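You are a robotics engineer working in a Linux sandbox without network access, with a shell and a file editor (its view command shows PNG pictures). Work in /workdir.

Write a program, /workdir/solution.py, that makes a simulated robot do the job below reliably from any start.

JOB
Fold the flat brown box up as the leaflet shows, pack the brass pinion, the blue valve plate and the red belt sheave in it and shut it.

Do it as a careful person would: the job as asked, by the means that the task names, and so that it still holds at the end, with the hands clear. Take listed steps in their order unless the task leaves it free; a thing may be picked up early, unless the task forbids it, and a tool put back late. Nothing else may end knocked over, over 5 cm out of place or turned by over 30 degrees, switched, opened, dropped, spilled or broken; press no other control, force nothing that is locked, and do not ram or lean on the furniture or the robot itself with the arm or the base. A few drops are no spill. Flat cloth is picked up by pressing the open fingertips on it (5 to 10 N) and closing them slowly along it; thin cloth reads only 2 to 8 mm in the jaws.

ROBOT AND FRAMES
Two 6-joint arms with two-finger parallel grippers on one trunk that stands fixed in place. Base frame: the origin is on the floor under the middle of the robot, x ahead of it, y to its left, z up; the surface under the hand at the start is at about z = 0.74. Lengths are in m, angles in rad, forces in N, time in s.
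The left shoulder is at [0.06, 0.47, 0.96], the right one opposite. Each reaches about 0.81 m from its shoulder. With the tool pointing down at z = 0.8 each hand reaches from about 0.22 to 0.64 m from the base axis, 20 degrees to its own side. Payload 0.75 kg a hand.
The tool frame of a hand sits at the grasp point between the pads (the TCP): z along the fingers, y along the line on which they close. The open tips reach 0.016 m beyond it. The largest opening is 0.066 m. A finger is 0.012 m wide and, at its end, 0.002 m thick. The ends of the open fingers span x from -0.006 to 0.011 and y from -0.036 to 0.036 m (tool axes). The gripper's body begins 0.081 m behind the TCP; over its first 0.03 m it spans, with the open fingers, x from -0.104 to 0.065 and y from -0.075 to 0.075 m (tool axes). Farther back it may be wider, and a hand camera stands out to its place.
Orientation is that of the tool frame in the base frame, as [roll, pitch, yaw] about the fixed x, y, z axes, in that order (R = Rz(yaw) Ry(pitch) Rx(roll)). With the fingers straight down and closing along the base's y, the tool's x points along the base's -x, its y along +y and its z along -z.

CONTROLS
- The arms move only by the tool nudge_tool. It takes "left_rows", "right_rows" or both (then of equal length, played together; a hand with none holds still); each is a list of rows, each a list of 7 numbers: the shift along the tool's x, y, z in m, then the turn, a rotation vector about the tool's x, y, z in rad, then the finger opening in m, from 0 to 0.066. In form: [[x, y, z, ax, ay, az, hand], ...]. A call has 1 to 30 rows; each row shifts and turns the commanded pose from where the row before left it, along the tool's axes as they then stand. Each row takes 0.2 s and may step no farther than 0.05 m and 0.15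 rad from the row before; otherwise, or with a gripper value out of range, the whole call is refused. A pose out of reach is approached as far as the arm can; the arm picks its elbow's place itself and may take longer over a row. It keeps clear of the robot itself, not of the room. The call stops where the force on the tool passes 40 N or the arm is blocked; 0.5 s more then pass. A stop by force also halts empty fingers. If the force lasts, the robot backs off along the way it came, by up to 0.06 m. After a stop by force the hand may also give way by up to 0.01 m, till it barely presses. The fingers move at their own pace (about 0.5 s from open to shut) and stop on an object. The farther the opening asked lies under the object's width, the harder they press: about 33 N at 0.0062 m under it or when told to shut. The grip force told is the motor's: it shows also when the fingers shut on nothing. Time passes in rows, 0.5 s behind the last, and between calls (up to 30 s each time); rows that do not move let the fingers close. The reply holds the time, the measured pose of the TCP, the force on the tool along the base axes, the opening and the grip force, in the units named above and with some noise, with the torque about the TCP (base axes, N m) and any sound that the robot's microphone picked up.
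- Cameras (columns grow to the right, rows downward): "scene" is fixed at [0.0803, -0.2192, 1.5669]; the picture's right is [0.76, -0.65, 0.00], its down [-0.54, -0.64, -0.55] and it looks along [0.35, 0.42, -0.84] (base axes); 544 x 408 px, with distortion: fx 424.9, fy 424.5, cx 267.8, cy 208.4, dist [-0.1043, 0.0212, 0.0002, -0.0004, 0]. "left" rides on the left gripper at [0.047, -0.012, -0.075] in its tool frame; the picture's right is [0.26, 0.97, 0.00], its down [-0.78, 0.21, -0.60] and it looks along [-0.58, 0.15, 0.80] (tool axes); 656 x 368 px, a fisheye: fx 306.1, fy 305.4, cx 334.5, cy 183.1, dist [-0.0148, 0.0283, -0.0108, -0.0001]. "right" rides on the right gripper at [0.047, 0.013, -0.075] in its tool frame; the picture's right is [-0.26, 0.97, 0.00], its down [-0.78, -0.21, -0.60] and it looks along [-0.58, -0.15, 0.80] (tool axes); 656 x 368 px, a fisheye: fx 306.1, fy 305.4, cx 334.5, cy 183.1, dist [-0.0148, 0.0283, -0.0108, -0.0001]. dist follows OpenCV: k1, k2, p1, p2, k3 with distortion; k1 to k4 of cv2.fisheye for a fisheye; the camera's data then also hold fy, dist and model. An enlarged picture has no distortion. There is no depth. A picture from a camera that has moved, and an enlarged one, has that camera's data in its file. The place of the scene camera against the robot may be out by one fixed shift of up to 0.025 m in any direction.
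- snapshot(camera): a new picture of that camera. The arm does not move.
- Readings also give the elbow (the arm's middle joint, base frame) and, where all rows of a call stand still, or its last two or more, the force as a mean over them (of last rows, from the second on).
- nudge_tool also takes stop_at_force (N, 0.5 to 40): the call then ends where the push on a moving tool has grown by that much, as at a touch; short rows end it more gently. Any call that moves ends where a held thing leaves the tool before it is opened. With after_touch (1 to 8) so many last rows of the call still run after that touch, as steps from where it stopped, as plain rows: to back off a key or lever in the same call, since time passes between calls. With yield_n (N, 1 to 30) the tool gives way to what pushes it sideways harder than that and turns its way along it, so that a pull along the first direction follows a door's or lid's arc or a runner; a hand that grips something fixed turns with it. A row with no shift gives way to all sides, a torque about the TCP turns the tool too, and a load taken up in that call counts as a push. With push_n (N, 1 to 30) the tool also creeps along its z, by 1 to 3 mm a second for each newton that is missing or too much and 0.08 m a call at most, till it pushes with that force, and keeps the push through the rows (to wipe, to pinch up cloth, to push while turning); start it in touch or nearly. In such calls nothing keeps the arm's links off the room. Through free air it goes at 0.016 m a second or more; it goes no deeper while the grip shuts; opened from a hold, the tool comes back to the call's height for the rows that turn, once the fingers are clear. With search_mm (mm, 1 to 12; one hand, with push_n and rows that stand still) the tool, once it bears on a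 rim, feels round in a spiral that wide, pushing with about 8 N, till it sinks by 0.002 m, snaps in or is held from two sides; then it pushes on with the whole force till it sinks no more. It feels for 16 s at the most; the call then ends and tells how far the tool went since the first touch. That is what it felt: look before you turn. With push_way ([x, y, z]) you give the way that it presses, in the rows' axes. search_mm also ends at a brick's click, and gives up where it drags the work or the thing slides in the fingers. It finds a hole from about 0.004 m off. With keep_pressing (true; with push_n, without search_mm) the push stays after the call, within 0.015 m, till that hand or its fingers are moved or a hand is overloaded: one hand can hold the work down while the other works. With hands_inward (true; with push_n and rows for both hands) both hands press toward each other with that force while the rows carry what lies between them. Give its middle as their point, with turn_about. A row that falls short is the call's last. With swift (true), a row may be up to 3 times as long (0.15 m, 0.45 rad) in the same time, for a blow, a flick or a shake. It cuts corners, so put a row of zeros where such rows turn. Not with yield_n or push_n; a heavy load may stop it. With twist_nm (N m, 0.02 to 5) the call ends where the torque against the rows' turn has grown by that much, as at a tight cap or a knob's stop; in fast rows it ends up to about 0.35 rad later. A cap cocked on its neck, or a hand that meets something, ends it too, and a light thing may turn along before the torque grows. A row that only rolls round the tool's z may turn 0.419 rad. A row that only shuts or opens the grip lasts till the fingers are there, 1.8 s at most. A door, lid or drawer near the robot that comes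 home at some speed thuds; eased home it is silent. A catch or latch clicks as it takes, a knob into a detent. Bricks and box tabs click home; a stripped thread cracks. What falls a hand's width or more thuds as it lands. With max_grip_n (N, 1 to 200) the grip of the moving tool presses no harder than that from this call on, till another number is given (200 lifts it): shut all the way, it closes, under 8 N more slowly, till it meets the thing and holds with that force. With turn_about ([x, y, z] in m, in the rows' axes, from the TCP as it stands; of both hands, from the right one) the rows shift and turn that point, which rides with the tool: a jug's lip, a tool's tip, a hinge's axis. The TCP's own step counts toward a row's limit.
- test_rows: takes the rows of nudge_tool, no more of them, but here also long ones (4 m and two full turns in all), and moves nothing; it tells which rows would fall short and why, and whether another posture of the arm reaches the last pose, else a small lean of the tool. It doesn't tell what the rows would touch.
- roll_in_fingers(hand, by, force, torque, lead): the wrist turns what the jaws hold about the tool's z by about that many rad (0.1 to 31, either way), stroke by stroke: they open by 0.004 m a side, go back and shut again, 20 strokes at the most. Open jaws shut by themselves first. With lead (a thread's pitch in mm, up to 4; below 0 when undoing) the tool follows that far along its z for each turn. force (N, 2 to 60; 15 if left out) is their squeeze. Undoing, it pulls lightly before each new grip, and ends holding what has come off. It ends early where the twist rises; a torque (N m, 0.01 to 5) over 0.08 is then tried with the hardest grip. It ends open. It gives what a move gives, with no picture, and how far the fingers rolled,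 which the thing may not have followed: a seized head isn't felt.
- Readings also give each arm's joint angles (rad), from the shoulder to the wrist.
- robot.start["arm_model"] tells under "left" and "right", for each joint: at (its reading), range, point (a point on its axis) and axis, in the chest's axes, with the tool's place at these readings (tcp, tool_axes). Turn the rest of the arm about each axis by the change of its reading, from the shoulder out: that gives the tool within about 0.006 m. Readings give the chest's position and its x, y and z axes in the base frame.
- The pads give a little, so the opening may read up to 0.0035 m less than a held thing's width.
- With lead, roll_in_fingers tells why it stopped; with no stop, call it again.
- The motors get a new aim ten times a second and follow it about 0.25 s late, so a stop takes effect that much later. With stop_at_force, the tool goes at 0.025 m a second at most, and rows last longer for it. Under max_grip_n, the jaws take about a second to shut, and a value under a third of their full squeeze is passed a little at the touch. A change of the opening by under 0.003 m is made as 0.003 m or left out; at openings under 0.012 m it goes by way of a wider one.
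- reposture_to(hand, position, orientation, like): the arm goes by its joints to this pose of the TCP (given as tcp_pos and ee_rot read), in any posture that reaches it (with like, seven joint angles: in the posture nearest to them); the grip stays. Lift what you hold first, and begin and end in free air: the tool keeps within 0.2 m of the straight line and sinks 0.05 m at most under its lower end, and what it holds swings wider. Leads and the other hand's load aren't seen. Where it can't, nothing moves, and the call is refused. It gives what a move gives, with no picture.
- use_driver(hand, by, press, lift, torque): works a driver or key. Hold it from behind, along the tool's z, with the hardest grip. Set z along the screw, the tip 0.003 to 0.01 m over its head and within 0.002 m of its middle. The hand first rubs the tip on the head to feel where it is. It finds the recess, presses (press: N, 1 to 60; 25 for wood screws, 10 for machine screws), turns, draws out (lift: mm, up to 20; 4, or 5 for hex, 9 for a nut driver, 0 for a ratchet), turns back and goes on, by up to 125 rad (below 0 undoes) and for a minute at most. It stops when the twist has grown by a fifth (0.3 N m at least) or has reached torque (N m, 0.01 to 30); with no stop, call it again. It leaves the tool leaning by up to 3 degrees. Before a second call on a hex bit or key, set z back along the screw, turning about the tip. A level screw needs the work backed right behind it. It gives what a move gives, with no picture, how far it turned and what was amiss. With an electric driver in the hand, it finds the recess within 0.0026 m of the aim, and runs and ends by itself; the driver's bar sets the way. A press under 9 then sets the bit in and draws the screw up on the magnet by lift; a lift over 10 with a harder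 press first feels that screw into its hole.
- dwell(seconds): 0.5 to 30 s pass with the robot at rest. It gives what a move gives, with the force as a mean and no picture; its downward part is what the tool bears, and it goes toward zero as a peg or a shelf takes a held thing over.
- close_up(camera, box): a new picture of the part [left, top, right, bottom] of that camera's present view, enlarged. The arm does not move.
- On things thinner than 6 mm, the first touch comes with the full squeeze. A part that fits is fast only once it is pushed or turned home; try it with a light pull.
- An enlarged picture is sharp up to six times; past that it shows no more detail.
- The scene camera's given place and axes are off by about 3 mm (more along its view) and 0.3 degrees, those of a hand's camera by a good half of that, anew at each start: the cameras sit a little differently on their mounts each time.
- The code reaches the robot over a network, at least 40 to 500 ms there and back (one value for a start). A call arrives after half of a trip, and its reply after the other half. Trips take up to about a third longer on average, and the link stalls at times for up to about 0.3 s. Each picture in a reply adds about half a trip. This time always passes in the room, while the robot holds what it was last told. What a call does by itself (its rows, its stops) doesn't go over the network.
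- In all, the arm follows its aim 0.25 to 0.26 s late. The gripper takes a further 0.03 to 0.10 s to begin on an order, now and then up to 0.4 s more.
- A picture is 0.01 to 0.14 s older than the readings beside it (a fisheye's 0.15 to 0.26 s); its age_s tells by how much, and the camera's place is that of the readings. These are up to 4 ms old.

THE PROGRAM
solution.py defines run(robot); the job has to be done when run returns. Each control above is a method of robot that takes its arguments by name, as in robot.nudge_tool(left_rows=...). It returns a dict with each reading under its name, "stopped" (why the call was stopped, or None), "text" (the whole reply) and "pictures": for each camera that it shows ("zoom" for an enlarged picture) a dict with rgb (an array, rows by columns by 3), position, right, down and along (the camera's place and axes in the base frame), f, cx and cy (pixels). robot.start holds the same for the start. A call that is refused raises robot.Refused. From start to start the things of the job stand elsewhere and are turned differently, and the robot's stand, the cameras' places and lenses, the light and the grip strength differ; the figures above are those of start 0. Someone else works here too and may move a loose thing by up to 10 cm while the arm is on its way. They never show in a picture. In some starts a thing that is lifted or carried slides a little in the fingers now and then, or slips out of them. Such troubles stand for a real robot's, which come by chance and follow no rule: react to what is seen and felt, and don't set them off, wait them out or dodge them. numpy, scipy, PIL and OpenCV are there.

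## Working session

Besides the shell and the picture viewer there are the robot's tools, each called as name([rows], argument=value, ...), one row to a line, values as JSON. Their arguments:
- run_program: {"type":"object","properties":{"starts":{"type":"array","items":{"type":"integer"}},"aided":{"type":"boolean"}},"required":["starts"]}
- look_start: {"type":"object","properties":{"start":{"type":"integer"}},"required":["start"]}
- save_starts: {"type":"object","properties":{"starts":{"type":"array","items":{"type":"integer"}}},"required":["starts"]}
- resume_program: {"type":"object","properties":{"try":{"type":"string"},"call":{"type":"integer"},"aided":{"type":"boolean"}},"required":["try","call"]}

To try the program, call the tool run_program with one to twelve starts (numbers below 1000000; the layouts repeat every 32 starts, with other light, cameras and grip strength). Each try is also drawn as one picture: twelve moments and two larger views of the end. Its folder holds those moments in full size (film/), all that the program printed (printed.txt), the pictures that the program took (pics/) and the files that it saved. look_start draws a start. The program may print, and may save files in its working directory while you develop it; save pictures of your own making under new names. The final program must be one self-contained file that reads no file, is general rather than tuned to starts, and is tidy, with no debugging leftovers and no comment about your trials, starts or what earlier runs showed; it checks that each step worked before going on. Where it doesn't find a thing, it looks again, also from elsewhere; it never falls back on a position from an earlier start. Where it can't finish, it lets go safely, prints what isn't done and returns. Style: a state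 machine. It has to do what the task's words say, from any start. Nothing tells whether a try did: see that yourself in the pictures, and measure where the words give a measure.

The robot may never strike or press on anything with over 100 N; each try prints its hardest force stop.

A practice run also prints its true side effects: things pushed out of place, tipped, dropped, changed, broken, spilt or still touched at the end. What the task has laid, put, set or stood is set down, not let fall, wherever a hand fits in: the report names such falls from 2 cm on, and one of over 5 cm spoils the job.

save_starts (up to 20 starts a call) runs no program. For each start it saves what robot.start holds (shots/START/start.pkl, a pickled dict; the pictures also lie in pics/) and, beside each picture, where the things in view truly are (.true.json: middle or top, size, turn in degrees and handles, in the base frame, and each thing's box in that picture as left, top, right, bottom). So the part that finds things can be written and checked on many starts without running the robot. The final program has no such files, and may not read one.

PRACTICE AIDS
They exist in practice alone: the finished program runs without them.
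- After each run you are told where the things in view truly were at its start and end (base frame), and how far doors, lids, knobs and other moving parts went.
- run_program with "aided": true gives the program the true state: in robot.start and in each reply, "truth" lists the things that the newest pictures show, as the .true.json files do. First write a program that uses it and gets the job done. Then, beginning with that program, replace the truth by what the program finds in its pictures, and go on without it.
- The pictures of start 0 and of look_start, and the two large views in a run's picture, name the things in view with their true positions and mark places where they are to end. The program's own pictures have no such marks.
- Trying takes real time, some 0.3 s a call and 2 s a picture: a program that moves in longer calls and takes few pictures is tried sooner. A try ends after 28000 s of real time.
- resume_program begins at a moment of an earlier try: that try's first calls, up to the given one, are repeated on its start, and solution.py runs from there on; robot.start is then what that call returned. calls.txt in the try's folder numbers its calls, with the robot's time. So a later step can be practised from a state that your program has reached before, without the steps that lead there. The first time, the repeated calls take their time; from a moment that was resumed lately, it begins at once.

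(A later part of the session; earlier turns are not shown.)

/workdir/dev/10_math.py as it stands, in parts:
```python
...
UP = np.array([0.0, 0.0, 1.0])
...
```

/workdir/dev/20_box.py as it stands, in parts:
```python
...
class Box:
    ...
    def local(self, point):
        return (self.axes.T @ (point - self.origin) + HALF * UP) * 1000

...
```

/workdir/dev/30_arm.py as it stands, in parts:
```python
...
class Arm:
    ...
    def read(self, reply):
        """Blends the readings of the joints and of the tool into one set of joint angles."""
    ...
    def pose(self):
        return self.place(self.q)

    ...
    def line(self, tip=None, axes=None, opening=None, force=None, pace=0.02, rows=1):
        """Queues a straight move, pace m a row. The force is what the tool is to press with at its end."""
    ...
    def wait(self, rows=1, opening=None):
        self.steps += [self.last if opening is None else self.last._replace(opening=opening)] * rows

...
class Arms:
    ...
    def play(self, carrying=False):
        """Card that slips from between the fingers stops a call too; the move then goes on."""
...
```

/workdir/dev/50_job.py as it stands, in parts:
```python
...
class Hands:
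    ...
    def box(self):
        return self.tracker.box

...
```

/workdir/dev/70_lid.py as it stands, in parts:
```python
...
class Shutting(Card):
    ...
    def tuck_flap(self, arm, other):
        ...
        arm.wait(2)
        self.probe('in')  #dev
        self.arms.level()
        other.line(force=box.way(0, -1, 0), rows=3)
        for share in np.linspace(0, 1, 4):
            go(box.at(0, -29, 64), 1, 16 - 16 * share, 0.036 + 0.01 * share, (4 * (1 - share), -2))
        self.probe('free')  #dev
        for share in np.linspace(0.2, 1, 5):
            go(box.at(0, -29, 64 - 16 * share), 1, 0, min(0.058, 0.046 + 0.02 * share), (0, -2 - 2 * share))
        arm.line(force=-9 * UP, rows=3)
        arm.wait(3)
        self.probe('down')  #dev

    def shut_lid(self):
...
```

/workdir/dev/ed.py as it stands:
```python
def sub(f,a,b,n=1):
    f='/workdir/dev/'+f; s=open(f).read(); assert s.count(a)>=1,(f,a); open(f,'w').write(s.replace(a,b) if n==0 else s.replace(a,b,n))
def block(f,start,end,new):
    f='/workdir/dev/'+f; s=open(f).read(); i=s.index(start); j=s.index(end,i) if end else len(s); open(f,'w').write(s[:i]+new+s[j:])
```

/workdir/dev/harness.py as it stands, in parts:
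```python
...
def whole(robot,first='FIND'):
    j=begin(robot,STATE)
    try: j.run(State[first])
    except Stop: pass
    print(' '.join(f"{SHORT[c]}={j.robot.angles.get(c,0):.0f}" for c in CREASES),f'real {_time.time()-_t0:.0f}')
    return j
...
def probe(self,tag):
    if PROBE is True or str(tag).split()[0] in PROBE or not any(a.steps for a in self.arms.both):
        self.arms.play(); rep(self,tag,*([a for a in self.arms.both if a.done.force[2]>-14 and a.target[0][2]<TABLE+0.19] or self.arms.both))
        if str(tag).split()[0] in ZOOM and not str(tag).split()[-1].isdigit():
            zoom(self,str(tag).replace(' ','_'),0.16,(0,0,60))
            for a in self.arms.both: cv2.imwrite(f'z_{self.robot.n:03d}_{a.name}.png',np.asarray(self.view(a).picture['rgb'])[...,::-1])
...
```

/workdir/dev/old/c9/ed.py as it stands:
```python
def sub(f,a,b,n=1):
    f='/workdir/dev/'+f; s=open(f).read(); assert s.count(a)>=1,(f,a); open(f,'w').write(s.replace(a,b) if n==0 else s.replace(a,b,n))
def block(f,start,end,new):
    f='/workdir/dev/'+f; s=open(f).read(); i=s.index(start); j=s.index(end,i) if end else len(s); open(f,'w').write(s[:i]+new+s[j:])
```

run_program(starts=[37,40])

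```text
start 37: the program ran to its end; ended at 674 s after 309 calls; force stops 0; side effects: none; picture: runs/095_start37/film.png
truly, at the start (base frame, m): flat brown box middle [0.503, 0.198, 0.741], turned 3.0 degrees; brass pinion middle [0.339, -0.046, 0.749], turned -150.0 degrees; flat brown box inside top [0.503, 0.2, 0.743], turned 3.0 degrees; blue valve plate middle [0.48, -0.083, 0.749], turned -146.0 degrees; red belt sheave middle [0.397, -0.179, 0.749], turned -103.0 degrees; flat brown box left side middle [0.389, 0.193, 0.741], turned to 0.0 degrees (shut 90.0, open 0.0); flat brown box left back ear middle [0.384, 0.292, 0.741], turned to 0.0 degrees (shut 90.0, open 0.0); flat brown box left front ear middle [0.394, 0.091, 0.741], turned to -0.0 degrees (shut 90.0, open 0.0); flat brown box back wall middle [0.498, 0.298, 0.741], turned to -0.0 degrees (shut 90.0, open 0.0); flat brown box front wall middle [0.507, 0.099, 0.741], turned to -0.0 degrees (shut 90.0, open 0.0); flat brown box left lid wing middle [0.389, 0.389, 0.741], turned to 0.0 degrees (shut 90.0, open 0.0); flat brown box wall top middle [0.509, 0.073, 0.741], turned to -0.0 degrees (shut 90.0, open 0.0); flat brown box inner wall middle [0.51, 0.048, 0.741], turned to 0.0 degrees (shut 90.0, open 0.0); flat brown box lid middle [0.494, 0.392, 0.741], turned to 0.0 degrees (shut 90.0, open 0.0); flat brown box right side middle [0.617, 0.204, 0.741], turned to 0.0 degrees (shut 90.0, open 0.0); flat brown box right back ear middle [0.612, 0.302, 0.741], turned to 0.0 degrees (shut 90.0, open 0.0)
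truly, at the end (base frame, m): flat brown box middle [0.395, -0.016, 0.741], turned 0.0 degrees; flat brown box wall top middle [0.395, -0.089, 0.787], turned to 88.9 degrees (shut 90.0, open 0.0); flat brown box front wall middle [0.395, -0.093, 0.764], turned to 89.3 degrees (shut 90.0, open 0.0); flat brown box inner wall middle [0.395, -0.086, 0.765], turned to 90.2 degrees (shut 90.0, open 0.0); flat brown box lid middle [0.395, -0.009, 0.783], turned to 95.2 degrees (shut 90.0, open 0.0); flat brown box left side middle [0.304, -0.015, 0.764], turned to 90.2 degrees (shut 90.0, open 0.0); flat brown box left lid wing middle [0.31, -0.01, 0.766], turned to 96.2 degrees (shut 90.0, open 0.0); flat brown box right side middle [0.486, -0.017, 0.764], turned to 91.1 degrees (shut 90.0, open 0.0); flat brown box back wall middle [0.396, 0.062, 0.764], turned to 87.4 degrees (shut 90.0, open 0.0); flat brown box left back ear middle [0.33, 0.058, 0.764], turned to 89.4 degrees (shut 90.0, open 0.0); leaflet middle [0.746, 0.208, 0.873], turned -85.0 degrees
truly, parts that move: flat brown box left side turns from 90 (shut) to 0 (open) degrees: 0 at the start, 0 to 151.3 on the way, 90.2 at the end; flat brown box left back ear turns from 90 (shut) to 0 (open) degrees: 0 at the start, -46.3 to 162.8 on the way, 89.4 at the end; flat brown box left front ear turns from 90 (shut) to 0 (open) degrees: -0 at the start, -46.4 to 164.7 on the way, 89.6 at the end; flat brown box back wall turns from 90 (shut) to 0 (open) degrees: -0 at the start, -0.3 to 90.6 on the way, 87.4 at the end; flat brown box front wall turns from 90 (shut) to 0 (open) degrees: -0 at the start, -0 to 89.9 on the way, 89.3 at the end; flat brown box left lid wing turns from 90 (shut) to 0 (open)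 degrees: 0 at the start, 0 to 167 on the way, 96.2 at the end; flat brown box wall top turns from 90 (shut) to 0 (open) degrees: -0 at the start, -0.1 to 88.9 on the way, 88.9 at the end; flat brown box inner wall turns from 90 (shut) to 0 (open) degrees: 0 at the start, 0 to 109.7 on the way, 90.2 at the end
The box is folded, packed and shut.

start 40: the program ran to its end; ended at 707 s after 307 calls; force stops 0; side effects: none; picture: runs/095_start40/film.png
truly, at the start (base frame, m): flat brown box middle [0.468, 0.15, 0.741], turned 29.0 degrees; brass pinion middle [0.416, -0.27, 0.749], turned 176.0 degrees; flat brown box inside top [0.467, 0.151, 0.743], turned 29.0 degrees; blue valve plate middle [0.653, -0.144, 0.749], turned 161.0 degrees; red belt sheave middle [0.4, -0.167, 0.749], turned -12.0 degrees; flat brown box left side middle [0.368, 0.094, 0.741], turned to 0.0 degrees (shut 90.0, open 0.0); flat brown box left back ear middle [0.32, 0.18, 0.741], turned to 0.0 degrees (shut 90.0, open 0.0); flat brown box back wall middle [0.419, 0.236, 0.741], turned to -0.0 degrees (shut 90.0, open 0.0); flat brown box left front ear middle [0.418, 0.005, 0.741], turned to -0.0 degrees (shut 90.0, open 0.0); flat brown box front wall middle [0.517, 0.063, 0.741], turned to -0.0 degrees (shut 90.0, open 0.0); flat brown box left lid wing middle [0.281, 0.27, 0.741], turned to 0.0 degrees (shut 90.0, open 0.0); flat brown box lid middle [0.373, 0.318, 0.741], turned to 0.0 degrees (shut 90.0, open 0.0); flat brown box wall top middle [0.529, 0.041, 0.741], turned to -0.0 degrees (shut 90.0, open 0.0); flat brown box right side middle [0.567, 0.206, 0.741], turned to 0.0 degrees (shut 90.0, open 0.0); flat brown box right back ear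 middle [0.519, 0.292, 0.741], turned to 0.0 degrees (shut 90.0, open 0.0); flat brown box inner wall middle [0.542, 0.018, 0.741], turned to 0.0 degrees (shut 90.0, open 0.0)
truly, at the end (base frame, m): flat brown box middle [0.392, -0.017, 0.741], turned -1.0 degrees; flat brown box wall top middle [0.392, -0.091, 0.787], turned to 88.6 degrees (shut 90.0, open 0.0); flat brown box front wall middle [0.392, -0.094, 0.764], turned to 89.3 degrees (shut 90.0, open 0.0); flat brown box inner wall middle [0.392, -0.087, 0.765], turned to 90.5 degrees (shut 90.0, open 0.0); flat brown box lid middle [0.393, -0.01, 0.783], turned to 95.2 degrees (shut 90.0, open 0.0); flat brown box left side middle [0.301, -0.016, 0.764], turned to 90.3 degrees (shut 90.0, open 0.0); flat brown box left lid wing middle [0.307, -0.012, 0.766], turned to 94.6 degrees (shut 90.0, open 0.0); flat brown box right side middle [0.484, -0.018, 0.764], turned to 89.7 degrees (shut 90.0, open 0.0); flat brown box back wall middle [0.393, 0.06, 0.764], turned to 87.4 degrees (shut 90.0, open 0.0); flat brown box left back ear middle [0.327, 0.057, 0.764], turned to 89.4 degrees (shut 90.0, open 0.0); leaflet middle [0.742, 0.134, 0.873], turned -95.0 degrees
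truly, parts that move: flat brown box left side turns from 90 (shut) to 0 (open) degrees: 0 at the start, 0 to 150.1 on the way, 90.3 at the end; flat brown box left back ear turns from 90 (shut) to 0 (open) degrees: 0 at the start, -41.7 to 162.9 on the way, 89.4 at the end; flat brown box back wall turns from 90 (shut) to 0 (open) degrees: -0 at the start, -0.3 to 90.6 on the way, 87.4 at the end; flat brown box left front ear turns from 90 (shut) to 0 (open) degrees: -0 at the start, -41.8 to 163.6 on the way, 89.6 at the end; flat brown box front wall turns from 90 (shut) to 0 (open) degrees: -0 at the start, -0 to 89.9 on the way, 89.3 at the end; flat brown box left lid wing turns from 90 (shut) to 0 (open) degrees: 0 at the start, 0 to 163.7 on the way, 94.6 at the end; flat brown box lid turns from 90 (shut) to 0 (open) degrees: 0 at the start, -0.1 to 95.2 on the way, 95.2 at the end; flat brown box wall top turns from 90 (shut) to 0 (open) degrees: -0 at the start, -0.1 to 88.6 on the way, 88.6 at the end
The box is folded, packed and shut.
```

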